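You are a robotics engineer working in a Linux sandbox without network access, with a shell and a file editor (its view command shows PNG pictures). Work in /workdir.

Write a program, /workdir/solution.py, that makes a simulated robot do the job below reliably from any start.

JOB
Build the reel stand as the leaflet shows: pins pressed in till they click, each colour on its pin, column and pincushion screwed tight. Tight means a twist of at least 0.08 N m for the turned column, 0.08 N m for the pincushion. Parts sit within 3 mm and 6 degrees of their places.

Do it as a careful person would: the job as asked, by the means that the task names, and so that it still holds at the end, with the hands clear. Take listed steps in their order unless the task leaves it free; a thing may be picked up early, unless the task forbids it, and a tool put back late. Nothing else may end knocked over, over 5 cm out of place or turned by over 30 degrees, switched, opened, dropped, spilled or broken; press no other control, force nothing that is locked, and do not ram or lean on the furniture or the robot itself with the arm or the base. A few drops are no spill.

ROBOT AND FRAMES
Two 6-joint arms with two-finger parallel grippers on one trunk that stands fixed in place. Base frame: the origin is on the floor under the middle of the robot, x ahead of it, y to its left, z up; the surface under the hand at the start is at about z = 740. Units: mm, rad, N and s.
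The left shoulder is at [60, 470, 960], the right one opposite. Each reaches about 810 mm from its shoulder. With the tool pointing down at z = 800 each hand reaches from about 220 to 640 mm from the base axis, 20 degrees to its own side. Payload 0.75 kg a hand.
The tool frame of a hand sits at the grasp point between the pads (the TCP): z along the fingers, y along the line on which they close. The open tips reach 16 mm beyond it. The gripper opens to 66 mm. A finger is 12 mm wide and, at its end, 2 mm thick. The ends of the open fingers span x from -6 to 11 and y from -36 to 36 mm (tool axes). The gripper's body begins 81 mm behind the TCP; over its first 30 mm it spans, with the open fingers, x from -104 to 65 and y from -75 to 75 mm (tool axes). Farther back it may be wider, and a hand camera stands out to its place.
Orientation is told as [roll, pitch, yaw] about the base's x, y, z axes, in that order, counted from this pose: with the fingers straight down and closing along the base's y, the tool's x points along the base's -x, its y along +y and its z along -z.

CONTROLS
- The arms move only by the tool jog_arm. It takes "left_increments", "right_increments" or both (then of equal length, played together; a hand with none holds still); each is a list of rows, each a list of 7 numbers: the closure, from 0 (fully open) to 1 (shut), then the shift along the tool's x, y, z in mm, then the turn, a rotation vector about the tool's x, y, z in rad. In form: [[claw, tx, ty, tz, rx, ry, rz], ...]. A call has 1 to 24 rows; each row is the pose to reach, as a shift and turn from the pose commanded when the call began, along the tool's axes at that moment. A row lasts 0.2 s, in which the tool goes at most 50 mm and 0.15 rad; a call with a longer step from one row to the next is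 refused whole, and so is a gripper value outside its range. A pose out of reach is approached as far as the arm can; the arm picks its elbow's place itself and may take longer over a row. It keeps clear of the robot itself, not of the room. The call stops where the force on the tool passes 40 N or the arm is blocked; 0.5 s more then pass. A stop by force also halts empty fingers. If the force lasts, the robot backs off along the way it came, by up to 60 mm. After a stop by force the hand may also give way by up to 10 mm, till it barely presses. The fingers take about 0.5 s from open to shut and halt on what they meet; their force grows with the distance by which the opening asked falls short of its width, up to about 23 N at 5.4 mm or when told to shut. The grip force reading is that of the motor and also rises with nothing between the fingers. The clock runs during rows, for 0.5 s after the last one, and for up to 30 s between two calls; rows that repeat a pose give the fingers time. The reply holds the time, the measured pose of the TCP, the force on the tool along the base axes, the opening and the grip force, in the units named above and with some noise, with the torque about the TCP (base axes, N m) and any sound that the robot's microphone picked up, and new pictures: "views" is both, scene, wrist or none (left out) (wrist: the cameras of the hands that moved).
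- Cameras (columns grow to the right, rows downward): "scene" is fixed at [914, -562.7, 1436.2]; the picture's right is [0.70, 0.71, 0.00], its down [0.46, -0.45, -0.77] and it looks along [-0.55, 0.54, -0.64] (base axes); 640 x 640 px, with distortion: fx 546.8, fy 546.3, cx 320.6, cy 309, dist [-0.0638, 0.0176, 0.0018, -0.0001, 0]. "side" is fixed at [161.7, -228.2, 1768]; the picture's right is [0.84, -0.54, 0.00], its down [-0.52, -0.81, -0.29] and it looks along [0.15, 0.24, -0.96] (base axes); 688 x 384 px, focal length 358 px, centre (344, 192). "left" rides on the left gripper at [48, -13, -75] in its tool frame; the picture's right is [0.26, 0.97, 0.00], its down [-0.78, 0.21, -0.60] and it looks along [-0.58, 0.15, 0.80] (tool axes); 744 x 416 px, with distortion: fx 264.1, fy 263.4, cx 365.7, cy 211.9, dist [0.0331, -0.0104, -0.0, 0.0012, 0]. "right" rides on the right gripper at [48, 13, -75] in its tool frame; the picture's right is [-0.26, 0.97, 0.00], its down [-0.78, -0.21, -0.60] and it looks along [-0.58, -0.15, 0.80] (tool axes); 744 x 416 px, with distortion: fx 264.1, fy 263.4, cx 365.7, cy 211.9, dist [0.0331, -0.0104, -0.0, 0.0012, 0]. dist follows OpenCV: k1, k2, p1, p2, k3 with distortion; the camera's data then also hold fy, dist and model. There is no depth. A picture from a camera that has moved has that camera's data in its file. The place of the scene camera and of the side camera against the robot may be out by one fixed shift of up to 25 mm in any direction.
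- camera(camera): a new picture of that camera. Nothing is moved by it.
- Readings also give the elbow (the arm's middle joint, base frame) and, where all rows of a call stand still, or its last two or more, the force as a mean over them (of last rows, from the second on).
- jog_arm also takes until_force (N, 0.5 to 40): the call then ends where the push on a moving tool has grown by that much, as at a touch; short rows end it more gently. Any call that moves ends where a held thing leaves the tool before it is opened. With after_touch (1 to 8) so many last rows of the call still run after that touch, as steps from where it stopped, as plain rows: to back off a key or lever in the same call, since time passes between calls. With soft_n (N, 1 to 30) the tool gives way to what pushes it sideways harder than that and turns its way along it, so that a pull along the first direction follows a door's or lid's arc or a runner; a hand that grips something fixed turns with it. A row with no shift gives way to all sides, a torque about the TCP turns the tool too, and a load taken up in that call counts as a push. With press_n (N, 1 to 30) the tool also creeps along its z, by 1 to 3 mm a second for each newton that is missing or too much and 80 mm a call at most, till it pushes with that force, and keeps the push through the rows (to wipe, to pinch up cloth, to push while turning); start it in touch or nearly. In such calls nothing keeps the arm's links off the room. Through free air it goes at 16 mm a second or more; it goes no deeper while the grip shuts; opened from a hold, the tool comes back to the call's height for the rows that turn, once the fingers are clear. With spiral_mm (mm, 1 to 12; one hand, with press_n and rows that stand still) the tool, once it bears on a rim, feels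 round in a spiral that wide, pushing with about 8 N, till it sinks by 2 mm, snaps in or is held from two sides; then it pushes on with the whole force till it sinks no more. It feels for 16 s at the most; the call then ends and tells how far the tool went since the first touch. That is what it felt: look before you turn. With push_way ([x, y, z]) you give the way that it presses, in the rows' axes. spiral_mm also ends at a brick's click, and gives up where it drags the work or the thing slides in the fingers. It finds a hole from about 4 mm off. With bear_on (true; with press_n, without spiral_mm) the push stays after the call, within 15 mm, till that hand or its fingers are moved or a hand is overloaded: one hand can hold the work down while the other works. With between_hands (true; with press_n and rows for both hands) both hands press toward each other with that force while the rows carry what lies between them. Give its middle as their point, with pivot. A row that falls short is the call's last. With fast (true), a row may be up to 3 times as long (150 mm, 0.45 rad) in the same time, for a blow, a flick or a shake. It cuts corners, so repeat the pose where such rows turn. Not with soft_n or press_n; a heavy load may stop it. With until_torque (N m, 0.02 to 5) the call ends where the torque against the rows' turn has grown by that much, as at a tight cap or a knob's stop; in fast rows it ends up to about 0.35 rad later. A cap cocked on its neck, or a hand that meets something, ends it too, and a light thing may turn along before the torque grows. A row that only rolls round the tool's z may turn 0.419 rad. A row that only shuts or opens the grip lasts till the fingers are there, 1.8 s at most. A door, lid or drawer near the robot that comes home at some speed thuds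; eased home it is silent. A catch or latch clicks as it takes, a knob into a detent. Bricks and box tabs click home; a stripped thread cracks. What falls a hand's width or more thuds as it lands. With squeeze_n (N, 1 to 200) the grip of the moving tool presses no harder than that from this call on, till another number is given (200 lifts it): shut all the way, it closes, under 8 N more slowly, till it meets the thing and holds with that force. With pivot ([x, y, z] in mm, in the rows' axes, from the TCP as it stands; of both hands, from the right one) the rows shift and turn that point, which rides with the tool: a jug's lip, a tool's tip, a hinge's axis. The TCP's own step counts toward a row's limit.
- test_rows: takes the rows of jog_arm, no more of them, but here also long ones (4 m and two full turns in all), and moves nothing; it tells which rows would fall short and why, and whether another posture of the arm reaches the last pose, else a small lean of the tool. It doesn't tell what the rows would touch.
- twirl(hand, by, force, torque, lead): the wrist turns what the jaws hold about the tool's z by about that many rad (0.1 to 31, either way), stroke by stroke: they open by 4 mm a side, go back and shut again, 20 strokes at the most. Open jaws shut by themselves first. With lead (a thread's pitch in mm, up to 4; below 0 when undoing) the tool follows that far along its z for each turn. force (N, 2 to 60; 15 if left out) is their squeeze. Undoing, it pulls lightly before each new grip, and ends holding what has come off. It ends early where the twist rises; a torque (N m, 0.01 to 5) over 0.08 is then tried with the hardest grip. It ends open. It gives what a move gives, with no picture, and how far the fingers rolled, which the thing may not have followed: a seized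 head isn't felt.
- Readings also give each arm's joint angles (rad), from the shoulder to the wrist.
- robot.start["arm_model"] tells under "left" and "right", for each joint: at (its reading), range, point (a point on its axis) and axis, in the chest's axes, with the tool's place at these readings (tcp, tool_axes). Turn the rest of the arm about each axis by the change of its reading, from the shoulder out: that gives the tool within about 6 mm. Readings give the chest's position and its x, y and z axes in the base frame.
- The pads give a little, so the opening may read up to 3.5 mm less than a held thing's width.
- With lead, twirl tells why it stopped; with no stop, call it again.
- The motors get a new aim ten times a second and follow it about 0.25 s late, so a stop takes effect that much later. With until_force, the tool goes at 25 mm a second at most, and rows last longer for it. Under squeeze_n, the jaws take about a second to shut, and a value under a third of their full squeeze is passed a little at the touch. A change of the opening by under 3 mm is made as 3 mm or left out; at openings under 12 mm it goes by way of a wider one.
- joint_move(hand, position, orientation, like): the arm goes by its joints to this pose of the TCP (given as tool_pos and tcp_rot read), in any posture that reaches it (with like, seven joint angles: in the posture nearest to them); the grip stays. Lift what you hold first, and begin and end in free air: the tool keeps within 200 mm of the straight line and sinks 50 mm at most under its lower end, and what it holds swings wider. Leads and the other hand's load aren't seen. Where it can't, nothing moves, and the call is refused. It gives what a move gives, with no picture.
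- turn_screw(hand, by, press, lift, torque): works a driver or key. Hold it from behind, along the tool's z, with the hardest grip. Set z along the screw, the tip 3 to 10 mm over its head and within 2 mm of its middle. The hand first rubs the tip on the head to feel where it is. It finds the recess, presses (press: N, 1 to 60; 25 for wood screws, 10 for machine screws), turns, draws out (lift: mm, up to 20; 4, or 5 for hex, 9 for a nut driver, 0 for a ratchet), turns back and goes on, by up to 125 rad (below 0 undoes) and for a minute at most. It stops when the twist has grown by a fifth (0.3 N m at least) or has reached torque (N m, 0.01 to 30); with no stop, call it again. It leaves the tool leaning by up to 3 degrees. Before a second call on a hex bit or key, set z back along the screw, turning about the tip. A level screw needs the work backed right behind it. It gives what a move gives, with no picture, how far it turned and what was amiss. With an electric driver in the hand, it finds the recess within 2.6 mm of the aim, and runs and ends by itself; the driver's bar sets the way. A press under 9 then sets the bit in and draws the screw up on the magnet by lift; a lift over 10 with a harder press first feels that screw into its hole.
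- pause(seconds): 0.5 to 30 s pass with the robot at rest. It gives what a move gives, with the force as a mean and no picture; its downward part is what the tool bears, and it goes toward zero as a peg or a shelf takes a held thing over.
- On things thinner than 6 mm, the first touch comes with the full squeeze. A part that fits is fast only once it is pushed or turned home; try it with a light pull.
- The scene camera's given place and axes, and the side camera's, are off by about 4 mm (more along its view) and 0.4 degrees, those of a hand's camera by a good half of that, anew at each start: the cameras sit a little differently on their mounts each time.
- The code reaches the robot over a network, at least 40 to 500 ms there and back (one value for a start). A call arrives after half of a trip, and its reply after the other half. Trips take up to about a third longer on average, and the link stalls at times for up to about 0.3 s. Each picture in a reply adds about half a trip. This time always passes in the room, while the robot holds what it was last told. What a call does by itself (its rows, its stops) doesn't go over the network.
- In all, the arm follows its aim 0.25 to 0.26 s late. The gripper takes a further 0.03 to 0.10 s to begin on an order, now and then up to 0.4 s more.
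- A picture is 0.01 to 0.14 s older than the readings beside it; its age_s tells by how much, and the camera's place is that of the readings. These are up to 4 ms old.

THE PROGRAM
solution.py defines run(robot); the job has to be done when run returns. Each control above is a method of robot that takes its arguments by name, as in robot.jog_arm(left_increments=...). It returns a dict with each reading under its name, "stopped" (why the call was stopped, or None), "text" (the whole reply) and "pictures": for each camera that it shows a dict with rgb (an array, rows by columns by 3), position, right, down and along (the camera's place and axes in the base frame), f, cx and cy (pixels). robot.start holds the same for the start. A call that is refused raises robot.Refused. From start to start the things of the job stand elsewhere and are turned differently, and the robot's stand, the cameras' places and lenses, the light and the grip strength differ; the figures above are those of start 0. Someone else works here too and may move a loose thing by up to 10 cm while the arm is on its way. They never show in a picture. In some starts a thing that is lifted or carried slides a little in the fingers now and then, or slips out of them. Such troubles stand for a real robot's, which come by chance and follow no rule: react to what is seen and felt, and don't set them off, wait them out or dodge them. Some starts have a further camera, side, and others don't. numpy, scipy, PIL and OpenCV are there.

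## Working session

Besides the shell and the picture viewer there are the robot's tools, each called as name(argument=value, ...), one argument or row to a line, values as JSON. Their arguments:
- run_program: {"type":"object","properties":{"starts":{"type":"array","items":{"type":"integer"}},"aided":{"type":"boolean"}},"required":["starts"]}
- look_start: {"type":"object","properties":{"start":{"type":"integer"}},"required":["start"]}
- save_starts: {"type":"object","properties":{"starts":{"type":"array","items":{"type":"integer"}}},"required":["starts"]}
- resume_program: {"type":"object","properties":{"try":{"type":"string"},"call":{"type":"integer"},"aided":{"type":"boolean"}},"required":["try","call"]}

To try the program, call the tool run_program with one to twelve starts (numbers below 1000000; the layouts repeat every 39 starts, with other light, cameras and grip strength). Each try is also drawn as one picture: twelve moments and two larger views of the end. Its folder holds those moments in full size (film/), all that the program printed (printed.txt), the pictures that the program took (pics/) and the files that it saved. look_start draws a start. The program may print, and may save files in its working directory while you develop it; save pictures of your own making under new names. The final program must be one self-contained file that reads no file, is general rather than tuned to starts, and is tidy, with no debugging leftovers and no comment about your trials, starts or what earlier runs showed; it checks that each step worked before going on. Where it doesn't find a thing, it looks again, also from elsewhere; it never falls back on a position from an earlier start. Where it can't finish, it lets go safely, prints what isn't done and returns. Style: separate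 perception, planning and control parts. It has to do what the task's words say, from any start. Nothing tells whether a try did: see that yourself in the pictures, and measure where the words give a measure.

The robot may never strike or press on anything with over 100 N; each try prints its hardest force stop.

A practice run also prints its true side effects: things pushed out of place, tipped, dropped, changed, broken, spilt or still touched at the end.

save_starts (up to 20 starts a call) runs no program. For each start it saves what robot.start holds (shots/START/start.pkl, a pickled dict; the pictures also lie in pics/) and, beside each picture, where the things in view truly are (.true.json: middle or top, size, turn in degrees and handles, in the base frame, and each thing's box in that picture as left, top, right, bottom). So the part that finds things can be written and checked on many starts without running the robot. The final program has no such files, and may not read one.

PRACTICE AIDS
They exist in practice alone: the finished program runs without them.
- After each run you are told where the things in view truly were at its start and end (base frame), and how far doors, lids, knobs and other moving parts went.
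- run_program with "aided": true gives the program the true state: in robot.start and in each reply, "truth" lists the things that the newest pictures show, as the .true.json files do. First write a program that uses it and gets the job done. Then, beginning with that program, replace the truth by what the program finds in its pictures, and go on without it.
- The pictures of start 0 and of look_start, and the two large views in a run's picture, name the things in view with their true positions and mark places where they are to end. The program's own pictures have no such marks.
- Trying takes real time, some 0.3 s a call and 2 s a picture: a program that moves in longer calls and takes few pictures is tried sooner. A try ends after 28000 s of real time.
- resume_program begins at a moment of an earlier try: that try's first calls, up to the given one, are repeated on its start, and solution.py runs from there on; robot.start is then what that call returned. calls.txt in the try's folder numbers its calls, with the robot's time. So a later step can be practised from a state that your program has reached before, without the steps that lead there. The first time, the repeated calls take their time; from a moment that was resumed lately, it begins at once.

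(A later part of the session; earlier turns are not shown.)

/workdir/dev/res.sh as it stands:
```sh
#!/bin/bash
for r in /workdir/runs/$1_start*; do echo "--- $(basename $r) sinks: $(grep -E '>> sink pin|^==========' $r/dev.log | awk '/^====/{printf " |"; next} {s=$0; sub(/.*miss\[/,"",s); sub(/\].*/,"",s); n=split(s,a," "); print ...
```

run_program(
  starts=[198,221,250,259,284,302,304,310,318,321,327,328],
  aided=true,
)

```text
start 198: the program ran to its end; ended at 401 s after 161 calls; force stops 0; side effects: none; picture: runs/038_start198/film.png
truly, at the start (base frame, mm): large reel middle [401.0, 274.0, 767.0], turned -43.0 degrees; large reel middle [375.0, 179.0, 767.0], turned -95.0 degrees; large reel middle [490.0, 64.0, 767.0], turned 2.0 degrees; large reel middle [290.0, 265.0, 767.0], turned -63.0 degrees; small reel middle [435.0, -296.0, 760.0], turned -36.0 degrees; small reel middle [274.0, -402.0, 756.0], turned 88.0 degrees; small reel middle [265.0, -154.0, 751.0], turned -98.0 degrees; upper tier middle [362.0, -413.0, 765.0], turned 8.0 degrees; silver thimble middle [315.0, 20.0, 757.0], turned -19.0 degrees; reel pin middle [543.0, 225.0, 774.0], turned -90.0 degrees; reel pin middle [543.0, 170.0, 774.0], turned -90.0 degrees; reel pin middle [543.0, 115.0, 774.0], turned -90.0 degrees; reel pin middle [543.0, 60.0, 774.0], turned -90.0 degrees; turned column middle [548.0, -230.0, 807.0], turned -90.0 degrees; pincushion middle [376.0, -63.0, 766.0], turned 177.0 degrees; stand parts board middle [448.0, -90.0, 749.0], turned -90.0 degrees
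truly, at the end (base frame, mm): large reel middle [401.0, 274.0, 767.0], turned -43.0 degrees; large reel middle [375.0, 179.0, 767.0], turned -95.0 degrees; large reel middle [490.0, 64.0, 767.0], turned 2.0 degrees; large reel middle [290.0, 265.0, 767.0], turned -63.0 degrees; small reel middle [435.0, -296.0, 760.0], turned -36.0 degrees; small reel middle [274.0, -402.0, 756.0], turned 88.0 degrees; small reel middle [265.0, -154.0, 751.0], turned -98.0 degrees; upper tier middle [362.0, -413.0, 765.0], turned 8.0 degrees; silver thimble middle [315.0, 20.0, 757.0], turned -19.0 degrees; reel pin middle [448.0, -45.0, 792.0], turned -105.0 degrees; reel pin middle [538.0, -135.0, 791.0], turned -146.0 degrees; reel pin middle [538.0, -45.0, 791.0], turned -137.0 degrees; turned column middle [548.0, -230.0, 807.0], turned -90.0 degrees; pincushion middle [376.0, -63.0, 766.0], turned 177.0 degrees; stand parts board middle [448.0, -90.0, 749.0], turned -90.0 degrees; stand foot middle [493.0, -90.0, 760.0], turned -90.0 degrees
pin for the blue reel: the pin did not click
lf.robot, control)(**arguments))
               ~~~~~~~~~~~~~~~~~~~~~~~~~~~~^^^^^^^^^^^^^
  File "solution.py", line 2432, in call
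    if s.last['time'] > globals().get('TIME_CAP', 3000) or os.path.exists('/workdir/STOP'): raise KeyboardInterrupt('cap')
                                                                                            ^^^^^^^^^^^^^^^^^^^^^^^^^^^^^^
KeyboardInterrupt: cap

start 221: the program ran to its end; ended at 402 s after 156 calls; force stops 0; side effects: rs pin1 is still touched; picture: runs/038_start221/film.png
truly, at the start (base frame, mm): large reel middle [388.0, 237.0, 767.0], turned -90.0 degrees; large reel middle [374.0, 5.0, 767.0], turned -22.0 degrees; large reel middle [342.0, 137.0, 767.0], turned 38.0 degrees; large reel middle [455.0, 279.0, 767.0], turned -33.0 degrees; small reel middle [466.0, -490.0, 751.0], turned -173.0 degrees; small reel middle [485.0, -313.0, 760.0], turned -117.0 degrees; small reel middle [427.0, -143.0, 760.0], turned 93.0 degrees; upper tier middle [396.0, -349.0, 765.0], turned -169.0 degrees; silver thimble middle [348.0, -149.0, 757.0], turned -172.0 degrees; reel pin middle [593.0, 225.0, 774.0], turned -90.0 degrees; reel pin middle [593.0, 170.0, 774.0], turned -90.0 degrees; reel pin middle [593.0, 115.0, 774.0], turned -90.0 degrees; reel pin middle [593.0, 60.0, 774.0], turned -90.0 degrees; turned column middle [598.0, -230.0, 807.0], turned -90.0 degrees; pincushion middle [420.0, -83.0, 766.0], turned -111.0 degrees; stand parts board middle [498.0, -90.0, 749.0], turned -90.0 degrees
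truly, at the end (base frame, mm): large reel middle [388.0, 237.0, 767.0], turned -90.0 degrees; large reel middle [374.0, 5.0, 767.0], turned -22.0 degrees; large reel middle [342.0, 137.0, 767.0], turned 38.0 degrees; large reel middle [455.0, 279.0, 767.0], turned -33.0 degrees; small reel middle [466.0, -490.0, 751.0], turned -173.0 degrees; small reel middle [485.0, -313.0, 760.0], turned -117.0 degrees; small reel middle [427.0, -143.0, 760.0], turned 93.0 degrees; upper tier middle [396.0, -349.0, 765.0], turned -169.0 degrees; silver thimble middle [348.0, -149.0, 757.0], turned -172.0 degrees; reel pin middle [593.0, 225.0, 774.0], turned -90.0 degrees; reel pin middle [498.0, -135.0, 794.0], turned -46.0 degrees; reel pin middle [588.0, -45.0, 791.0], turned 177.0 degrees; reel pin middle [588.0, -135.0, 791.0], turned -136.0 degrees; turned column middle [598.0, -230.0, 807.0], turned -90.0 degrees; pincushion middle [420.0, -83.0, 766.0], turned -111.0 degrees; stand parts board middle [498.0, -90.0, 749.0], turned -90.0 degrees
lf.robot, control)(**arguments))
               ~~~~~~~~~~~~~~~~~~~~~~~~~~~~^^^^^^^^^^^^^
  File "solution.py", line 2432, in call
    if s.last['time'] > globals().get('TIME_CAP', 3000) or os.path.exists('/workdir/STOP'): raise KeyboardInterrupt('cap')
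                                                                                            ^^^^^^^^^^^^^^^^^^^^^^^^^^^^^^
KeyboardInterrupt: cap

start 250: the program ran to its end; ended at 405 s after 140 calls; force stops 0; side effects: none; picture: runs/038_start250/film.png
truly, at the start (base frame, mm): large reel middle [320.0, -30.0, 767.0], turned -81.0 degrees; large reel middle [405.0, 177.0, 767.0], turned -13.0 degrees; large reel middle [301.0, 262.0, 767.0], turned 62.0 degrees; large reel middle [291.0, 156.0, 767.0], turned -165.0 degrees; small reel middle [631.0, -388.0, 751.0], turned -94.0 degrees; small reel middle [414.0, -281.0, 760.0], turned -74.0 degrees; small reel middle [313.0, -168.0, 760.0], turned -60.0 degrees; upper tier middle [507.0, -447.0, 765.0], turned 105.0 degrees; silver thimble middle [307.0, -211.0, 757.0], turned 149.0 degrees; reel pin middle [543.0, 225.0, 774.0], turned -90.0 degrees; reel pin middle [543.0, 170.0, 774.0], turned -90.0 degrees; reel pin middle [543.0, 115.0, 774.0], turned -90.0 degrees; reel pin middle [543.0, 60.0, 774.0], turned -90.0 degrees; turned column middle [548.0, -230.0, 807.0], turned -90.0 degrees; pincushion middle [438.0, 82.0, 766.0], turned 176.0 degrees; stand parts board middle [448.0, -90.0, 749.0], turned -90.0 degrees
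truly, at the end (base frame, mm): large reel middle [320.0, -30.0, 767.0], turned -81.0 degrees; large reel middle [405.0, 177.0, 767.0], turned -13.0 degrees; large reel middle [301.0, 262.0, 767.0], turned 62.0 degrees; large reel middle [291.0, 156.0, 767.0], turned -165.0 degrees; small reel middle [631.0, -388.0, 751.0], turned -94.0 degrees; small reel middle [414.0, -281.0, 760.0], turned -74.0 degrees; small reel middle [313.0, -168.0, 760.0], turned -60.0 degrees; upper tier middle [507.0, -447.0, 765.0], turned 105.0 degrees; silver thimble middle [307.0, -211.0, 757.0], turned 149.0 degrees; reel pin middle [448.0, -135.0, 792.0], turned 165.0 degrees; reel pin middle [538.0, -45.0, 791.0], turned -58.0 degrees; reel pin middle [538.0, -135.0, 791.0], turned -138.0 degrees; turned column middle [548.0, -230.0, 807.0], turned -90.0 degrees; pincushion middle [438.0, 82.0, 766.0], turned 176.0 degrees; teal stitched napkin middle [636.0, 502.0, 741.0], its own corners [[768.0, 380.0, 741.0], [759.0, 624.0, 742.0], [513.0, 618.0, 741.0], [521.0, 374.0, 743.0]], 100% lying open; stand parts board middle [448.0, -90.0, 749.0], turned -90.0 degrees
lf.robot, control)(**arguments))
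               ~~~~~~~~~~~~~~~~~~~~~~~~~~~~^^^^^^^^^^^^^
  File "solution.py", line 2432, in call
    if s.last['time'] > globals().get('TIME_CAP', 3000) or os.path.exists('/workdir/STOP'): raise KeyboardInterrupt('cap')
                                                                                            ^^^^^^^^^^^^^^^^^^^^^^^^^^^^^^
KeyboardInterrupt: cap

start 259: the program ran to its end; ended at 401 s after 155 calls; force stops 0; side effects: none; picture: runs/038_start259/film.png
truly, at the start (base frame, mm): large reel middle [354.0, 283.0, 767.0], turned 155.0 degrees; large reel middle [463.0, 279.0, 767.0], turned -151.0 degrees; large reel middle [479.0, 114.0, 767.0], turned -95.0 degrees; large reel middle [540.0, 256.0, 767.0], turned 123.0 degrees; small reel middle [368.0, -374.0, 760.0], turned -136.0 degrees; small reel middle [361.0, -290.0, 760.0], turned 163.0 degrees; small reel middle [525.0, -229.0, 760.0], turned -85.0 degrees; upper tier middle [525.0, -361.0, 765.0], turned 123.0 degrees; silver thimble middle [377.0, -74.0, 757.0], turned -41.0 degrees; reel pin middle [593.0, 225.0, 774.0], turned -90.0 degrees; reel pin middle [593.0, 170.0, 774.0], turned -90.0 degrees; reel pin middle [593.0, 115.0, 774.0], turned -90.0 degrees; reel pin middle [593.0, 60.0, 774.0], turned -90.0 degrees; turned column middle [598.0, -230.0, 807.0], turned -90.0 degrees; pincushion middle [407.0, 71.0, 766.0], turned 71.0 degrees; stand parts board middle [498.0, -90.0, 749.0], turned -90.0 degrees
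truly, at the end (base frame, mm): large reel middle [354.0, 283.0, 767.0], turned 155.0 degrees; large reel middle [463.0, 279.0, 767.0], turned -151.0 degrees; large reel middle [479.0, 114.0, 767.0], turned -95.0 degrees; large reel middle [540.0, 256.0, 767.0], turned 123.0 degrees; small reel middle [368.0, -374.0, 760.0], turned -136.0 degrees; small reel middle [361.0, -290.0, 760.0], turned 163.0 degrees; small reel middle [525.0, -229.0, 760.0], turned -85.0 degrees; upper tier middle [525.0, -361.0, 765.0], turned 123.0 degrees; silver thimble middle [377.0, -74.0, 757.0], turned -41.0 degrees; reel pin middle [498.0, -135.0, 792.0], turned -68.0 degrees; reel pin middle [588.0, -45.0, 791.0], turned -152.0 degrees; reel pin middle [588.0, -135.0, 791.0], turned -135.0 degrees; reel pin middle [593.0, 60.0, 774.0], turned -90.0 degrees; turned column middle [598.0, -230.0, 807.0], turned -90.0 degrees; pincushion middle [407.0, 71.0, 766.0], turned 71.0 degrees; stand parts board middle [498.0, -90.0, 749.0], turned -90.0 degrees
lf.robot, control)(**arguments))
               ~~~~~~~~~~~~~~~~~~~~~~~~~~~~^^^^^^^^^^^^^
  File "solution.py", line 2432, in call
    if s.last['time'] > globals().get('TIME_CAP', 3000) or os.path.exists('/workdir/STOP'): raise KeyboardInterrupt('cap')
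                                                                                            ^^^^^^^^^^^^^^^^^^^^^^^^^^^^^^
KeyboardInterrupt: cap

start 284: the program ran to its end; ended at 401 s after 146 calls; force stops 0; side effects: none; picture: runs/038_start284/film.png
truly, at the start (base frame, mm): large reel middle [425.0, 127.0, 767.0], turned -146.0 degrees; large reel middle [485.0, 107.0, 767.0], turned 6.0 degrees; large reel middle [300.0, 150.0, 767.0], turned 165.0 degrees; large reel middle [446.0, 190.0, 767.0], turned 20.0 degrees; small reel middle [405.0, -334.0, 760.0], turned -115.0 degrees; small reel middle [525.0, -303.0, 760.0], turned 113.0 degrees; small reel middle [298.0, -202.0, 760.0], turned -107.0 degrees; upper tier middle [489.0, -409.0, 765.0], turned 95.0 degrees; silver thimble middle [429.0, -275.0, 757.0], turned 17.0 degrees; reel pin middle [543.0, 225.0, 774.0], turned -90.0 degrees; reel pin middle [543.0, 170.0, 774.0], turned -90.0 degrees; reel pin middle [543.0, 115.0, 774.0], turned -90.0 degrees; reel pin middle [543.0, 60.0, 774.0], turned -90.0 degrees; turned column middle [548.0, -230.0, 807.0], turned -90.0 degrees; pincushion middle [361.0, -106.0, 766.0], turned -3.0 degrees; stand parts board middle [448.0, -90.0, 749.0], turned -90.0 degrees
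truly, at the end (base frame, mm): large reel middle [425.0, 127.0, 767.0], turned -146.0 degrees; large reel middle [485.0, 107.0, 767.0], turned 6.0 degrees; large reel middle [300.0, 150.0, 767.0], turned 165.0 degrees; large reel middle [446.0, 190.0, 767.0], turned 20.0 degrees; small reel middle [405.0, -334.0, 760.0], turned -115.0 degrees; small reel middle [525.0, -303.0, 760.0], turned 113.0 degrees; small reel middle [298.0, -202.0, 760.0], turned -107.0 degrees; upper tier middle [489.0, -409.0, 765.0], turned 95.0 degrees; silver thimble middle [429.0, -275.0, 757.0], turned 17.0 degrees; reel pin middle [543.0, 225.0, 774.0], turned -90.0 degrees; reel pin middle [448.0, -136.0, 791.0], turned -138.0 degrees; reel pin middle [537.0, -45.0, 791.0], turned -57.0 degrees; turned column middle [548.0, -230.0, 807.0], turned -90.0 degrees; pincushion middle [361.0, -106.0, 766.0], turned -3.0 degrees; teal stitched napkin middle [636.0, 502.0, 741.0], its own corners [[768.0, 380.0, 741.0], [759.0, 624.0, 742.0], [513.0, 618.0, 741.0], [521.0, 374.0, 743.0]], 100% lying open; stand foot middle [493.0, -91.0, 760.0], turned -90.0 degrees
lf.robot, control)(**arguments))
               ~~~~~~~~~~~~~~~~~~~~~~~~~~~~^^^^^^^^^^^^^
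  File "solution.py", line 2432, in call
    if s.last['time'] > globals().get('TIME_CAP', 3000) or os.path.exists('/workdir/STOP'): raise KeyboardInterrupt('cap')
                                                                                            ^^^^^^^^^^^^^^^^^^^^^^^^^^^^^^
KeyboardInterrupt: cap

start 302: the program ran to its end; ended at 402 s after 138 calls; force stops 0; side effects: rs pin0 is still touched; picture: runs/038_start302/film.png
truly, at the start (base frame, mm): large reel middle [343.0, 182.0, 767.0], turned 89.0 degrees; large reel middle [440.0, 311.0, 767.0], turned 150.0 degrees; large reel middle [379.0, 315.0, 767.0], turned -105.0 degrees; large reel middle [331.0, -57.0, 767.0], turned 119.0 degrees; small reel middle [320.0, -403.0, 760.0], turned -76.0 degrees; small reel middle [396.0, -357.0, 760.0], turned -172.0 degrees; small reel middle [400.0, -186.0, 760.0], turned -159.0 degrees; upper tier middle [505.0, -379.0, 765.0], turned -77.0 degrees; silver thimble middle [299.0, 59.0, 757.0], turned 110.0 degrees; reel pin middle [543.0, 275.0, 774.0], turned -90.0 degrees; reel pin middle [543.0, 220.0, 774.0], turned -90.0 degrees; reel pin middle [543.0, 165.0, 774.0], turned -90.0 degrees; reel pin middle [543.0, 110.0, 774.0], turned -90.0 degrees; turned column middle [548.0, -180.0, 807.0], turned -90.0 degrees; pincushion middle [453.0, 99.0, 766.0], turned -141.0 degrees; stand parts board middle [448.0, -40.0, 749.0], turned -90.0 degrees
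truly, at the end (base frame, mm): large reel middle [343.0, 182.0, 767.0], turned 89.0 degrees; large reel middle [440.0, 311.0, 767.0], turned 150.0 degrees; large reel middle [379.0, 315.0, 767.0], turned -106.0 degrees; large reel middle [331.0, -57.0, 767.0], turned 119.0 degrees; small reel middle [320.0, -403.0, 760.0], turned -76.0 degrees; small reel middle [396.0, -357.0, 760.0], turned -173.0 degrees; small reel middle [400.0, -186.0, 760.0], turned -159.0 degrees; upper tier middle [505.0, -379.0, 765.0], turned -77.0 degrees; silver thimble middle [299.0, 59.0, 757.0], turned 110.0 degrees; reel pin middle [448.0, 4.0, 792.0], turned -105.0 degrees; reel pin middle [448.0, -86.0, 791.0], turned 177.0 degrees; reel pin middle [538.0, -85.0, 791.0], turned -135.0 degrees; reel pin middle [538.0, 5.0, 791.0], turned -121.0 degrees; turned column middle [548.0, -180.0, 807.0], turned -90.0 degrees; pincushion middle [453.0, 99.0, 766.0], turned -141.0 degrees; stand parts board middle [448.0, -40.0, 749.0], turned -90.0 degrees
lf.robot, control)(**arguments))
               ~~~~~~~~~~~~~~~~~~~~~~~~~~~~^^^^^^^^^^^^^
  File "solution.py", line 2432, in call
    if s.last['time'] > globals().get('TIME_CAP', 3000) or os.path.exists('/workdir/STOP'): raise KeyboardInterrupt('cap')
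                                                                                            ^^^^^^^^^^^^^^^^^^^^^^^^^^^^^^
KeyboardInterrupt: cap

start 304: the program ran to its end; ended at 402 s after 153 calls; force stops 0; side effects: rs pin1 is still touched; picture: runs/038_start304/film.png
truly, at the start (base frame, mm): large reel middle [426.0, 90.0, 767.0], turned 13.0 degrees; large reel middle [509.0, 193.0, 767.0], turned 47.0 degrees; large reel middle [345.0, 204.0, 767.0], turned -142.0 degrees; large reel middle [415.0, 243.0, 767.0], turned 4.0 degrees; small reel middle [492.0, -458.0, 760.0], turned 169.0 degrees; small reel middle [326.0, -372.0, 754.0], turned -76.0 degrees; small reel middle [342.0, 15.0, 760.0], turned -23.0 degrees; upper tier middle [637.0, -347.0, 765.0], turned -42.0 degrees; silver thimble middle [533.0, -228.0, 757.0], turned -175.0 degrees; reel pin middle [593.0, 225.0, 774.0], turned -90.0 degrees; reel pin middle [593.0, 170.0, 774.0], turned -90.0 degrees; reel pin middle [593.0, 115.0, 774.0], turned -90.0 degrees; reel pin middle [593.0, 60.0, 774.0], turned -90.0 degrees; turned column middle [598.0, -230.0, 807.0], turned -90.0 degrees; pincushion middle [396.0, -97.0, 766.0], turned -10.0 degrees; stand parts board middle [498.0, -90.0, 749.0], turned -90.0 degrees
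truly, at the end (base frame, mm): large reel middle [426.0, 90.0, 767.0], turned 13.0 degrees; large reel middle [509.0, 193.0, 767.0], turned 47.0 degrees; large reel middle [345.0, 204.0, 767.0], turned -142.0 degrees; large reel middle [415.0, 243.0, 767.0], turned 4.0 degrees; small reel middle [492.0, -458.0, 760.0], turned 169.0 degrees; small reel middle [326.0, -372.0, 754.0], turned -76.0 degrees; small reel middle [342.0, 15.0, 760.0], turned -23.0 degrees; upper tier middle [637.0, -347.0, 765.0], turned -42.0 degrees; silver thimble middle [533.0, -228.0, 757.0], turned -175.0 degrees; reel pin middle [593.0, 225.0, 774.0], turned -90.0 degrees; reel pin middle [498.0, -45.0, 841.0], turned -180.0 degrees; reel pin middle [588.0, -45.0, 791.0], turned -127.0 degrees; reel pin middle [588.0, -135.0, 791.0], turned -162.0 degrees; turned column middle [598.0, -230.0, 807.0], turned -90.0 degrees; pincushion middle [396.0, -97.0, 766.0], turned -10.0 degrees; stand foot middle [543.0, -90.0, 760.0], turned -90.0 degrees
lf.robot, control)(**arguments))
               ~~~~~~~~~~~~~~~~~~~~~~~~~~~~^^^^^^^^^^^^^
  File "solution.py", line 2432, in call
    if s.last['time'] > globals().get('TIME_CAP', 3000) or os.path.exists('/workdir/STOP'): raise KeyboardInterrupt('cap')
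                                                                                            ^^^^^^^^^^^^^^^^^^^^^^^^^^^^^^
KeyboardInterrupt: cap

start 310: the program ran to its end; ended at 404 s after 160 calls; force stops 0; side effects: none; picture: runs/038_start310/film.png
truly, at the start (base frame, mm): large reel middle [322.0, 215.0, 767.0], turned 135.0 degrees; large reel middle [396.0, 216.0, 767.0], turned 54.0 degrees; large reel middle [280.0, 118.0, 765.0], turned 120.0 degrees; large reel middle [494.0, 251.0, 767.0], turned -117.0 degrees; small reel middle [331.0, -466.0, 760.0], turned -112.0 degrees; small reel middle [427.0, -459.0, 760.0], turned -163.0 degrees; small reel middle [599.0, -277.0, 760.0], turned -94.0 degrees; upper tier middle [538.0, -430.0, 765.0], turned -77.0 degrees; silver thimble middle [326.0, -188.0, 757.0], turned -11.0 degrees; reel pin middle [543.0, 225.0, 774.0], turned -90.0 degrees; reel pin middle [543.0, 170.0, 774.0], turned -90.0 degrees; reel pin middle [543.0, 115.0, 774.0], turned -90.0 degrees; reel pin middle [543.0, 60.0, 774.0], turned -90.0 degrees; turned column middle [548.0, -230.0, 807.0], turned -90.0 degrees; pincushion middle [356.0, -62.0, 766.0], turned -39.0 degrees; stand parts board middle [448.0, -90.0, 749.0], turned -90.0 degrees
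truly, at the end (base frame, mm): large reel middle [322.0, 215.0, 767.0], turned 135.0 degrees; large reel middle [396.0, 216.0, 767.0], turned 54.0 degrees; large reel middle [280.0, 118.0, 765.0], turned 120.0 degrees; large reel middle [494.0, 251.0, 767.0], turned -117.0 degrees; small reel middle [331.0, -466.0, 760.0], turned -112.0 degrees; small reel middle [427.0, -459.0, 760.0], turned -163.0 degrees; small reel middle [599.0, -277.0, 760.0], turned -94.0 degrees; upper tier middle [538.0, -430.0, 765.0], turned -77.0 degrees; silver thimble middle [326.0, -188.0, 757.0], turned -11.0 degrees; reel pin middle [448.0, -45.0, 792.0], turned -165.0 degrees; reel pin middle [448.0, -135.0, 791.0], turned -93.0 degrees; reel pin middle [538.0, -135.0, 791.0], turned -134.0 degrees; reel pin middle [538.0, -45.0, 791.0], turned -138.0 degrees; turned column middle [548.0, -230.0, 807.0], turned -90.0 degrees; pincushion middle [356.0, -62.0, 766.0], turned -39.0 degrees; stand foot middle [493.0, -90.0, 760.0], turned -90.0 degrees
lf.robot, control)(**arguments))
               ~~~~~~~~~~~~~~~~~~~~~~~~~~~~^^^^^^^^^^^^^
  File "solution.py", line 2432, in call
    if s.last['time'] > globals().get('TIME_CAP', 3000) or os.path.exists('/workdir/STOP'): raise KeyboardInterrupt('cap')
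                                                                                            ^^^^^^^^^^^^^^^^^^^^^^^^^^^^^^
KeyboardInterrupt: cap

start 318: the program ran to its end; ended at 401 s after 161 calls; force stops 0; side effects: rs pin0 is still touched; picture: runs/038_start318/film.png
truly, at the start (base frame, mm): large reel middle [306.0, 134.0, 767.0], turned 46.0 degrees; large reel middle [394.0, 289.0, 767.0], turned -97.0 degrees; large reel middle [275.0, 276.0, 764.0], turned 19.0 degrees; large reel middle [484.0, 300.0, 765.0], turned 153.0 degrees; small reel middle [296.0, -453.0, 760.0], turned -54.0 degrees; small reel middle [423.0, -311.0, 760.0], turned -67.0 degrees; small reel middle [314.0, -123.0, 760.0], turned 87.0 degrees; upper tier middle [582.0, -414.0, 765.0], turned -85.0 degrees; silver thimble middle [498.0, 104.0, 757.0], turned 28.0 degrees; reel pin middle [543.0, 225.0, 774.0], turned -90.0 degrees; reel pin middle [543.0, 170.0, 774.0], turned -90.0 degrees; reel pin middle [543.0, 115.0, 774.0], turned -90.0 degrees; reel pin middle [543.0, 60.0, 774.0], turned -90.0 degrees; turned column middle [548.0, -230.0, 807.0], turned -90.0 degrees; pincushion middle [376.0, -101.0, 766.0], turned 82.0 degrees; stand parts board middle [448.0, -90.0, 749.0], turned -90.0 degrees
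truly, at the end (base frame, mm): large reel middle [306.0, 134.0, 767.0], turned 46.0 degrees; large reel middle [394.0, 289.0, 767.0], turned -97.0 degrees; large reel middle [275.0, 276.0, 764.0], turned 19.0 degrees; large reel middle [484.0, 300.0, 765.0], turned 153.0 degrees; small reel middle [296.0, -453.0, 760.0], turned -54.0 degrees; small reel middle [423.0, -311.0, 760.0], turned -67.0 degrees; small reel middle [314.0, -123.0, 760.0], turned 87.0 degrees; upper tier middle [582.0, -414.0, 765.0], turned -85.0 degrees; silver thimble middle [498.0, 104.0, 757.0], turned 28.0 degrees; reel pin middle [448.0, -46.0, 792.0], turned -165.0 degrees; reel pin middle [448.0, -136.0, 791.0], turned -146.0 degrees; reel pin middle [538.0, -135.0, 791.0], turned -114.0 degrees; reel pin middle [538.0, -45.0, 791.0], turned -148.0 degrees; turned column middle [548.0, -230.0, 807.0], turned -90.0 degrees; pincushion middle [376.0, -101.0, 766.0], turned 82.0 degrees; stand parts board middle [448.0, -90.0, 749.0], turned -90.0 degrees
lf.robot, control)(**arguments))
               ~~~~~~~~~~~~~~~~~~~~~~~~~~~~^^^^^^^^^^^^^
  File "solution.py", line 2432, in call
    if s.last['time'] > globals().get('TIME_CAP', 3000) or os.path.exists('/workdir/STOP'): raise KeyboardInterrupt('cap')
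                                                                                            ^^^^^^^^^^^^^^^^^^^^^^^^^^^^^^
KeyboardInterrupt: cap

start 321: the program ran to its end; ended at 401 s after 140 calls; force stops 0; side effects: none; picture: runs/038_start321/film.png
truly, at the start (base frame, mm): large reel middle [296.0, 118.0, 767.0], turned -29.0 degrees; large reel middle [450.0, 308.0, 764.0], turned 42.0 degrees; large reel middle [484.0, 77.0, 767.0], turned 58.0 degrees; large reel middle [323.0, 283.0, 767.0], turned -25.0 degrees; small reel middle [344.0, -433.0, 760.0], turned 145.0 degrees; small reel middle [398.0, -321.0, 760.0], turned 144.0 degrees; small reel middle [292.0, -141.0, 760.0], turned 47.0 degrees; upper tier middle [489.0, -400.0, 765.0], turned -166.0 degrees; silver thimble middle [433.0, -208.0, 757.0], turned 40.0 degrees; reel pin middle [543.0, 225.0, 774.0], turned -90.0 degrees; reel pin middle [543.0, 170.0, 774.0], turned -90.0 degrees; reel pin middle [543.0, 115.0, 774.0], turned -90.0 degrees; reel pin middle [543.0, 60.0, 774.0], turned -90.0 degrees; turned column middle [548.0, -230.0, 807.0], turned -90.0 degrees; pincushion middle [359.0, -44.0, 766.0], turned 179.0 degrees; stand parts board middle [448.0, -90.0, 749.0], turned -90.0 degrees
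truly, at the end (base frame, mm): large reel middle [296.0, 118.0, 767.0], turned -29.0 degrees; large reel middle [450.0, 308.0, 764.0], turned 42.0 degrees; large reel middle [484.0, 77.0, 767.0], turned 58.0 degrees; large reel middle [323.0, 283.0, 767.0], turned -25.0 degrees; small reel middle [344.0, -433.0, 760.0], turned 145.0 degrees; small reel middle [398.0, -321.0, 760.0], turned 144.0 degrees; small reel middle [292.0, -141.0, 760.0], turned 47.0 degrees; upper tier middle [489.0, -400.0, 765.0], turned -166.0 degrees; silver thimble middle [433.0, -208.0, 757.0], turned 40.0 degrees; reel pin middle [448.0, -135.0, 791.0], turned -47.0 degrees; reel pin middle [448.0, -46.0, 792.0], turned -75.0 degrees; reel pin middle [538.0, -45.0, 791.0], turned -59.0 degrees; reel pin middle [538.0, -135.0, 791.0], turned -133.0 degrees; turned column middle [548.0, -230.0, 807.0], turned -90.0 degrees; pincushion middle [359.0, -44.0, 766.0], turned 179.0 degrees; teal stitched napkin middle [636.0, 502.0, 741.0], its own corners [[768.0, 381.0, 741.0], [759.0, 625.0, 742.0], [512.0, 618.0, 741.0], [521.0, 375.0, 743.0]], 100% lying open
lf.robot, control)(**arguments))
               ~~~~~~~~~~~~~~~~~~~~~~~~~~~~^^^^^^^^^^^^^
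  File "solution.py", line 2432, in call
    if s.last['time'] > globals().get('TIME_CAP', 3000) or os.path.exists('/workdir/STOP'): raise KeyboardInterrupt('cap')
                                                                                            ^^^^^^^^^^^^^^^^^^^^^^^^^^^^^^
KeyboardInterrupt: cap

start 327: the program ran to its end; ended at 402 s after 155 calls; force stops 0; side effects: rs pin0 is still touched; picture: runs/038_start327/film.png
truly, at the start (base frame, mm): large reel middle [484.0, 50.0, 767.0], turned -146.0 degrees; large reel middle [272.0, -100.0, 764.0], turned -61.0 degrees; large reel middle [319.0, -31.0, 767.0], turned -149.0 degrees; large reel middle [506.0, 235.0, 767.0], turned 176.0 degrees; small reel middle [395.0, -432.0, 760.0], turned -40.0 degrees; small reel middle [411.0, -282.0, 760.0], turned 43.0 degrees; small reel middle [358.0, -190.0, 760.0], turned 26.0 degrees; upper tier middle [552.0, -422.0, 765.0], turned -116.0 degrees; silver thimble middle [441.0, -228.0, 757.0], turned 136.0 degrees; reel pin middle [543.0, 225.0, 774.0], turned -90.0 degrees; reel pin middle [543.0, 170.0, 774.0], turned -90.0 degrees; reel pin middle [543.0, 115.0, 774.0], turned -90.0 degrees; reel pin middle [543.0, 60.0, 774.0], turned -90.0 degrees; turned column middle [548.0, -230.0, 807.0], turned -90.0 degrees; pincushion middle [342.0, 57.0, 766.0], turned -124.0 degrees; stand parts board middle [448.0, -90.0, 749.0], turned -90.0 degrees
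truly, at the end (base frame, mm): large reel middle [484.0, 50.0, 767.0], turned -146.0 degrees; large reel middle [272.0, -100.0, 764.0], turned -61.0 degrees; large reel middle [319.0, -31.0, 767.0], turned -149.0 degrees; large reel middle [506.0, 235.0, 767.0], turned 176.0 degrees; small reel middle [395.0, -432.0, 760.0], turned -40.0 degrees; small reel middle [411.0, -282.0, 760.0], turned 43.0 degrees; small reel middle [358.0, -190.0, 760.0], turned 26.0 degrees; upper tier middle [552.0, -422.0, 765.0], turned -116.0 degrees; silver thimble middle [441.0, -228.0, 757.0], turned 136.0 degrees; reel pin middle [447.0, -42.0, 810.0], turned -135.0 degrees; reel pin middle [448.0, -135.0, 791.0], turned 165.0 degrees; reel pin middle [538.0, -45.0, 791.0], turned -176.0 degrees; reel pin middle [538.0, -135.0, 791.0], turned -131.0 degrees; turned column middle [548.0, -230.0, 807.0], turned -90.0 degrees; pincushion middle [342.0, 57.0, 766.0], turned -124.0 degrees; stand parts board middle [448.0, -90.0, 749.0], turned -90.0 degrees
lf.robot, control)(**arguments))
               ~~~~~~~~~~~~~~~~~~~~~~~~~~~~^^^^^^^^^^^^^
  File "solution.py", line 2432, in call
    if s.last['time'] > globals().get('TIME_CAP', 3000) or os.path.exists('/workdir/STOP'): raise KeyboardInterrupt('cap')
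                                                                                            ^^^^^^^^^^^^^^^^^^^^^^^^^^^^^^
KeyboardInterrupt: cap

start 328: the program ran to its end; ended at 400 s after 155 calls; force stops 0; side effects: none; picture: runs/038_start328/film.png
truly, at the start (base frame, mm): large reel middle [320.0, -30.0, 767.0], turned -81.0 degrees; large reel middle [405.0, 177.0, 767.0], turned -13.0 degrees; large reel middle [301.0, 262.0, 767.0], turned 62.0 degrees; large reel middle [291.0, 156.0, 767.0], turned -165.0 degrees; small reel middle [631.0, -388.0, 751.0], turned -94.0 degrees; small reel middle [414.0, -281.0, 760.0], turned -74.0 degrees; small reel middle [313.0, -168.0, 760.0], turned -60.0 degrees; upper tier middle [507.0, -447.0, 765.0], turned 105.0 degrees; silver thimble middle [307.0, -211.0, 757.0], turned 149.0 degrees; reel pin middle [543.0, 225.0, 774.0], turned -90.0 degrees; reel pin middle [543.0, 170.0, 774.0], turned -90.0 degrees; reel pin middle [543.0, 115.0, 774.0], turned -90.0 degrees; reel pin middle [543.0, 60.0, 774.0], turned -90.0 degrees; turned column middle [548.0, -230.0, 807.0], turned -90.0 degrees; pincushion middle [438.0, 82.0, 766.0], turned 176.0 degrees; stand parts board middle [448.0, -90.0, 749.0], turned -90.0 degrees
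truly, at the end (base frame, mm): large reel middle [320.0, -30.0, 767.0], turned -81.0 degrees; large reel middle [405.0, 177.0, 767.0], turned -13.0 degrees; large reel middle [301.0, 262.0, 767.0], turned 62.0 degrees; large reel middle [291.0, 156.0, 767.0], turned -165.0 degrees; small reel middle [631.0, -388.0, 751.0], turned -94.0 degrees; small reel middle [414.0, -281.0, 760.0], turned -74.0 degrees; small reel middle [313.0, -168.0, 760.0], turned -60.0 degrees; upper tier middle [507.0, -447.0, 765.0], turned 105.0 degrees; silver thimble middle [307.0, -211.0, 757.0], turned 149.0 degrees; reel pin middle [448.0, -45.0, 792.0], turned -165.0 degrees; reel pin middle [448.0, -135.0, 791.0], turned 165.0 degrees; reel pin middle [538.0, -45.0, 791.0], turned -31.0 degrees; reel pin middle [538.0, -135.0, 791.0], turned -134.0 degrees; turned column middle [548.0, -230.0, 807.0], turned -90.0 degrees; pincushion middle [438.0, 82.0, 766.0], turned 176.0 degrees; stand foot middle [493.0, -90.0, 760.0], turned -90.0 degrees
lf.robot, control)(**arguments))
               ~~~~~~~~~~~~~~~~~~~~~~~~~~~~^^^^^^^^^^^^^
  File "solution.py", line 2432, in call
    if s.last['time'] > globals().get('TIME_CAP', 3000) or os.path.exists('/workdir/STOP'): raise KeyboardInterrupt('cap')
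                                                                                            ^^^^^^^^^^^^^^^^^^^^^^^^^^^^^^
KeyboardInterrupt: cap
```

```bash
cd /workdir; dev/res.sh 038 30 | cut -c1-200; grep -h -E "coax|rub \(" runs/038_*/dev.log | sed -E 's/ +/ /g' | head -60
```

```text
--- 038_start198 sinks:  | 10.3 1.9 -0.9 | 1.5 | 1.3
in_grip blu r lean 5 gap[-0.4 0.2 12.4] grip 20 -> gap[0.5 -0.3 13.] open 4.8 n 2 held True click False
on_top blu r lean 4 gap[-0.5 1.7 -5.] grip 1 -> gap[-0.4 -2.1 -0.9] open 1.7 n 1 held False click False
PRINT pin for the blue reel: the pin did not click
in_grip blu r lean 4 gap[0.9 -1. 11.9] grip 20 -> gap[5.4 -0.6 14.8] open 4.8 n 2 held True click False
on_top blu r lean 5 gap[-0. -1.6 -0.8] grip 0 -> gap[0.2 -0.1 0.3] open 1.4 n 3 held True click True
in_grip gre r lean 19 gap[4.4 -0.6 11.8] grip 20 -> gap[5.4 -0.2 12.1] open 4.8 n 2 held True click False
on_top gre r lean 15 gap[0.3 -2.8 1.2] grip 2 -> gap[0.1 -0.6 2.1] open 4.2 n 3 held True click True
--- 038_start221 sinks:  | 10.2 1.1 0.6 | 1.2 0.8 | 1.1
in_grip blu r lean 15 gap[2.1 0.4 11.] grip 23 -> gap[3.6 0.1 11.3] open 4.7 n 2 held True click False
on_top blu r lean 15 gap[-0.2 1.7 -0.8] grip 0 -> gap[-0.4 -0.9 -0.1] open 1.0 n 2 held True click True
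in_grip gre r lean 30 gap[6.4 -0. 11.1] grip 22 -> gap[7.2 0. 11.] open 4.7 n 2 held True click False
on_top gre r lean 25 gap[0.5 -1.5 0.7] grip 3 -> gap[0.7 1.8 0.9] open 3.1 n 3 held True click True
--- 038_start250 sinks:  | 1.1 1.1 | 11.4 9.4 9.0 1.3 | 0.6
in_grip blu r lean 5 gap[0.6 0. 13.3] grip 20 -> gap[1.7 -0.4 13.7] open 4.8 n 2 held True click False
on_top blu r lean 5 gap[0.2 1.4 -0.6] grip 2 -> gap[0.5 -0.7 0.8] open 3.9 n 3 held True click True
in_grip gre r lean 20 gap[4.3 -0.2 12.6] grip 20 -> gap[4.9 -0.4 12.7] open 4.8 n 2 held True click False
on_top gre r lean 15 gap[-0.5 1.5 -0.5] grip 2 -> gap[-0.1 -1.4 0.5] open 2.7 n 4 held True click True
--- 038_start259 sinks:  | 9.3 0.9 1.4 | 1.2 0.6 | 1.4 8.9 0.9
in_grip blu r lean 15 gap[3. -0.4 12.5] grip 21 -> gap[4.2 -0.7 12.8] open 4.8 n 2 held True click False
on_top blu r lean 15 gap[0.4 0.2 -0.7] grip 3 -> gap[0.9 -2.9 0.] open 2.9 n 2 held True click True
in_grip gre r lean 24 gap[5.6 -0.4 11.4] grip 21 -> gap[7.9 -0.1 12.3] open 4.8 n 2 held True click False
on_top gre r lean 24 gap[-0.6 1.4 -1.2] grip 3 -> gap[-0.7 -3.1 -0.4] open 3.0 n 3 held True click True
--- 038_start284 sinks:  | 1.9 0.8 | 9.3 0.8 | 1.5 9.8 2.9 |
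in_grip blu r lean 5 gap[1.5 -0.9 12.4] grip 32 -> gap[2.8 -0.3 13.9] open 4.6 n 3 held True click True
in_grip gre r lean 20 gap[4.5 -0.9 11.7] grip 32 -> gap[6. 0.4 12.5] open 4.6 n 3 held True click True
in_grip yel r lean 0 gap[-0.9 -0.7 13.6] grip 32 -> gap[3.1 0.3 17.9] open 4.6 n 4 held False click True
--- 038_start302 sinks:  | 10.0 0.7 1.0 | 1.1 | 1.0 | 10.1 0.8
in_grip blu r lean 15 gap[3.6 0.1 12.2] grip 25 -> gap[4.9 -0.2 13.4] open 4.5 n 3 held True click True
in_grip gre l lean 25 gap[5. 0.4 11.2] grip 25 -> gap[6.8 0.6 12.1] open 4.8 n 3 held True click True
in_grip yel r lean 0 gap[-0.3 0.1 13.3] grip 25 -> gap[0.2 0.2 14.5] open 4.8 n 3 held True click True
--- 038_start304 sinks:  | 10.0 1.4 8.3 0.4 | 9.7 1.3 1.1 | 8.8 0.8
in_grip blu r lean 15 gap[2.4 -0.6 12.2] grip 22 -> gap[3.6 -0.8 12.6] open 4.9 n 2 held True click False
on_top blu r lean 15 gap[0.2 1.5 -0.] grip 1 -> gap[-0.1 -1. 0.8] open 2.1 n 3 held True click True
in_grip gre r lean 30 gap[5.9 -0.4 10.1] grip 23 -> gap[7.4 -0.3 10.] open 4.9 n 2 held True click False
on_top gre r lean 24 gap[0.1 -0. -0.2] grip 4 -> gap[0.2 -2.8 0.3] open 3.1 n 3 held True click True
--- 038_start310 sinks:  | 1.1 1.1 | 9.6 0.8 | 1.3 2.4 | 1.6
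in_grip blu r lean 5 gap[1. 0.4 11.3] grip 32 -> gap[2.6 0.3 13.2] open 4.4 n 4 held True click True
in_grip gre r lean 15 gap[3.8 -0.1 13.] grip 33 -> gap[5.5 0.2 14.4] open 4.4 n 3 held True click True
in_grip yel r lean 0 gap[-0. -0.4 12.4] grip 33 -> gap[0.6 0.2 14.1] open 4.4 n 3 held True click True
--- 038_start318 sinks:  | 11.2 10.6 2.3 -1.3 | 8.8 0.7 | 9.4 1.2 2.1 | 1.3
in_grip blu r lean 5 gap[0.3 0.1 11.3] grip 33 -> gap[2.5 -0. 12.8] open 4.6 n 3 held True click True
in_grip gre r lean 19 gap[4.4 -0.3 11.6] grip 33 -> gap[6.1 0.4 12.7] open 4.6 n 4 held True click True
in_grip yel r lean 0 gap[0.4 -0.2 13.2] grip 33 -> gap[1.4 0.2 14.8] open 4.6 n 4 held True click True
--- 038_start321 sinks:  | 0.7 2.0 | 8.9 0.9 | 0.9 | 0.8
in_grip blu r lean 5 gap[0.8 0.2 13.4] grip 32 -> gap[2.1 0.2 14.9] open 4.8 n 3 held True click True
in_grip gre r lean 15 gap[1.8 -0.3 12.4] grip 33 -> gap[2.9 0.6 13.6] open 4.8 n 3 held True click True
in_grip yel r lean 0 gap[-0.6 -0.6 12.] grip 33 -> gap[-0.6 -0.3 13.3] open 4.4 n 3 held True click True
--- 038_start327 sinks:  | 1.1 1.9 | 9.8 0.7 | 8.3 -0.1 |
in_grip blu r lean 5 gap[-1.2 -0. 12.2] grip 23 -> gap[0.3 -0.3 13.7] open 4.7 n 2 held True click False
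on_top blu r lean 5 gap[-0.4 -1.6 -1.3] grip 0 -> gap[0.4 0.3 0.1] open 1.2 n 3 held True click True
in_grip gre r lean 20 gap[3.9 -0.9 11.5] grip 24 -> gap[5. -0.3 11.9] open 4.7 n 2 held True click False
on_top gre r lean 15 gap[-1.5 -1.6 -0.7] grip 0 -> gap[-1.9 0.8 0.2] open 1.2 n 2 held True click True
in_grip yel r lean 0 gap[-0.8 -0.2 11.5] grip 23 -> gap[-0.2 0.1 12.] open 4.7 n 2 held True click False
on_top yel r lean 0 gap[-1.4 -0.6 -1.5] grip 0 -> gap[-0. -0.3 0.3] open 3.1 n 3 held True click True
--- 038_start328 sinks:  | 9.8 1.2 9.9 1.3 | 0.3 | 10.1 1.0 | 1.0
in_grip blu r lean 5 gap[1.4 -0.6 12.] grip 33 -> gap[1.8 -0.4 13.3] open 4.6 n 3 held True click True
in_grip gre r lean 20 gap[3.2 0.2 11.4] grip 33 -> gap[4.4 -0.1 12.5] open 4.6 n 3 held True click True
in_grip yel r lean 0 gap[0.3 0.4 12.3] grip 33 -> gap[0.8 0.3 13.5] open 4.6 n 3 held True click True
#28 rub (6, 2, 2) moved [-2.2 3.3 -7.1]
#29 t105 coax l err[-0.5 0.8 -0.2] F[-6 10 4] open4.8
>> coax from [-0.24 -0.37 10.32] to [-0.62 0.92 1.89] 0.0s
#28 rub (6, 2, 2) moved [-2.2 1.5 -3.3]
#29 t103 coax l err[-0.8 0.8 -1.5] F[-3 5 3] open4.7
>> coax from [ 0.66 0.26 10.15] to [-0.79 0.64 1.05] 0.0s
#82 rub (6, 2, 2) moved [ 0.4 2.9 -1.9]
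#83 t255 coax l err[1.2 1.2 1. ] F[-5 7 3] open4.8
>> coax from [-0.86 0.39 11.43] to [1.29 1.11 9.39] 0.0s
#91 rub (6, 2, 2) moved [-2.3 2.9 -5.8]
#92 t276 coax l err[-1. 1.1 -0.9] F[-4 6 3] open4.8
>> coax from [ 0.58 -0.9 9.04] to [-1.16 1.34 1.34] 0.0s
#28 rub (6, 2, 2) moved [-1.9 3.5 -5.7]
#29 t103 coax l err[-1.2 1. -1.7] F[-5 5 3] open4.8
>> coax from [-0.68 -0.89 9.33] to [-1.54 1.13 0.92] 0.0s
#151 rub (6, 2, 2) moved [-2.6 -2.6 -3.6]
#152 t396 coax r err[-1.4 -2.3 -2.1] F[-4 -3 0] open4.8
>> coax from [ 0.19 -0.41 8.89] to [-1.52 -2.49 0.93] 0.0s
#75 rub (6, 2, 2) moved [-2.4 3.2 -8.2]
#76 t224 coax l err[-0.2 1. 0.9] F[-5 8 4] open4.6
>> coax from [-0.35 -0.67 9.34] to [-0.53 0.97 0.85] 0.0s
#120 rub (6, 2, 2) moved [-0.8 -0.4 -0.2]
#121 rub (6, 1.5, 3.5) moved [-0.3 0.5 -0.2]
>> coax from [-2.01 -1.43 9.76] to [-2.01 -1.43 9.76] 0.0s
#27 rub (6, 2, 2) moved [-0.9 0.2 -0.1]
#28 rub (6, 1.5, 3.5) moved [-1.4 3.5 -6. ]
#29 t115 coax l err[-0. 1.2 -1. ] F[0 2 3] open4.5
>> coax from [ 0.72 -1.13 10.02] to [0.05 0.79 0.72] 0.0s
#134 rub (6, 2, 2) moved [-1.9 0.1 -0.2]
#135 rub (6, 1.5, 3.5) moved [ 0.6 2.5 -2.4]
#136 t398 coax l err[-0.2 0.4 -0.7] F[-5 6 1] open4.5
>> coax from [ 0.25 -0.89 10.13] to [0.03 0.75 0.82] 0.0s
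#28 rub (6, 2, 2) moved [-2.3 2.1 -4.3]
#29 t103 coax l err[-0.4 0.9 -1.2] F[-4 5 2] open4.5
>> coax from [ 0.82 -0.19 9.96] to [-0.4 0.8 1.37] 0.0s
#45 rub (6, 2, 2) moved [-3.8 -1.3 -4.6]
#46 t146 coax r err[-1.1 -0.3 0.6] F[-3 0 2] open4.9
>> coax from [ 0.47 -0.62 8.27] to [-0.88 -0.05 0.37] 0.0s
#84 rub (6, 2, 2) moved [-2.3 2.5 -5.1]
#85 t235 coax l err[-0.9 0.8 -0.8] F[-5 6 1] open4.5
>> coax from [ 0.03 -0.32 9.66] to [-0.35 0.17 1.28] 0.0s
#142 rub (6, 2, 2) moved [-3.3 4.2 -6.9]
#143 t374 coax l err[-0.5 0.4 0. ] F[-2 4 4] open4.9
>> coax from [ 0.22 -0.53 8.79] to [-0.67 0.58 0.79] 0.0s
#76 rub (6, 2, 2) moved [-0.7 2.5 -3.4]
#77 t210 coax l err[ 0.1 -0.1 -0.7] F[-6 8 1] open4.4
>> coax from [-0.26 -1.7 9.57] to [ 0.45 -0.52 0.83] 0.0s
#25 rub (6, 2, 2) moved [-4.4 -2. -0.1]
#26 rub (6, 1.5, 3.5) moved [13.1 13.2 -4.3]
>> coax from [-0.41 0.16 11.21] to [-0.41 0.16 11.21] 0.0s
#34 rub (6, 2, 2) moved [-0.9 1.3 0.1]
#35 rub (6, 1.5, 3.5) moved [-12.5 -7.6 -4.3]
>> coax from [ 1.58 -2.3 10.63] to [ 1.58 -2.3 10.63] 0.0s
#90 rub (6, 2, 2) moved [-2.1 2.4 -4.6]
#91 t240 coax l err[-0.4 0.3 -1.2] F[-5 6 1] open4.6
>> coax from [ 0.63 -0.65 8.84] to [0.15 0.33 0.73] 0.0s
#120 rub (6, 2, 2) moved [-1.9 3.2 -4.7]
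#121 t313 coax l err[-1.1 2.1 -0.6] F[-5 6 3] open4.6
>> coax from [-0.3 -0.45 9.42] to [-1.07 2.11 1.21] 0.0s
#73 rub (6, 2, 2) moved [-3.2 2.8 -5.5]
```

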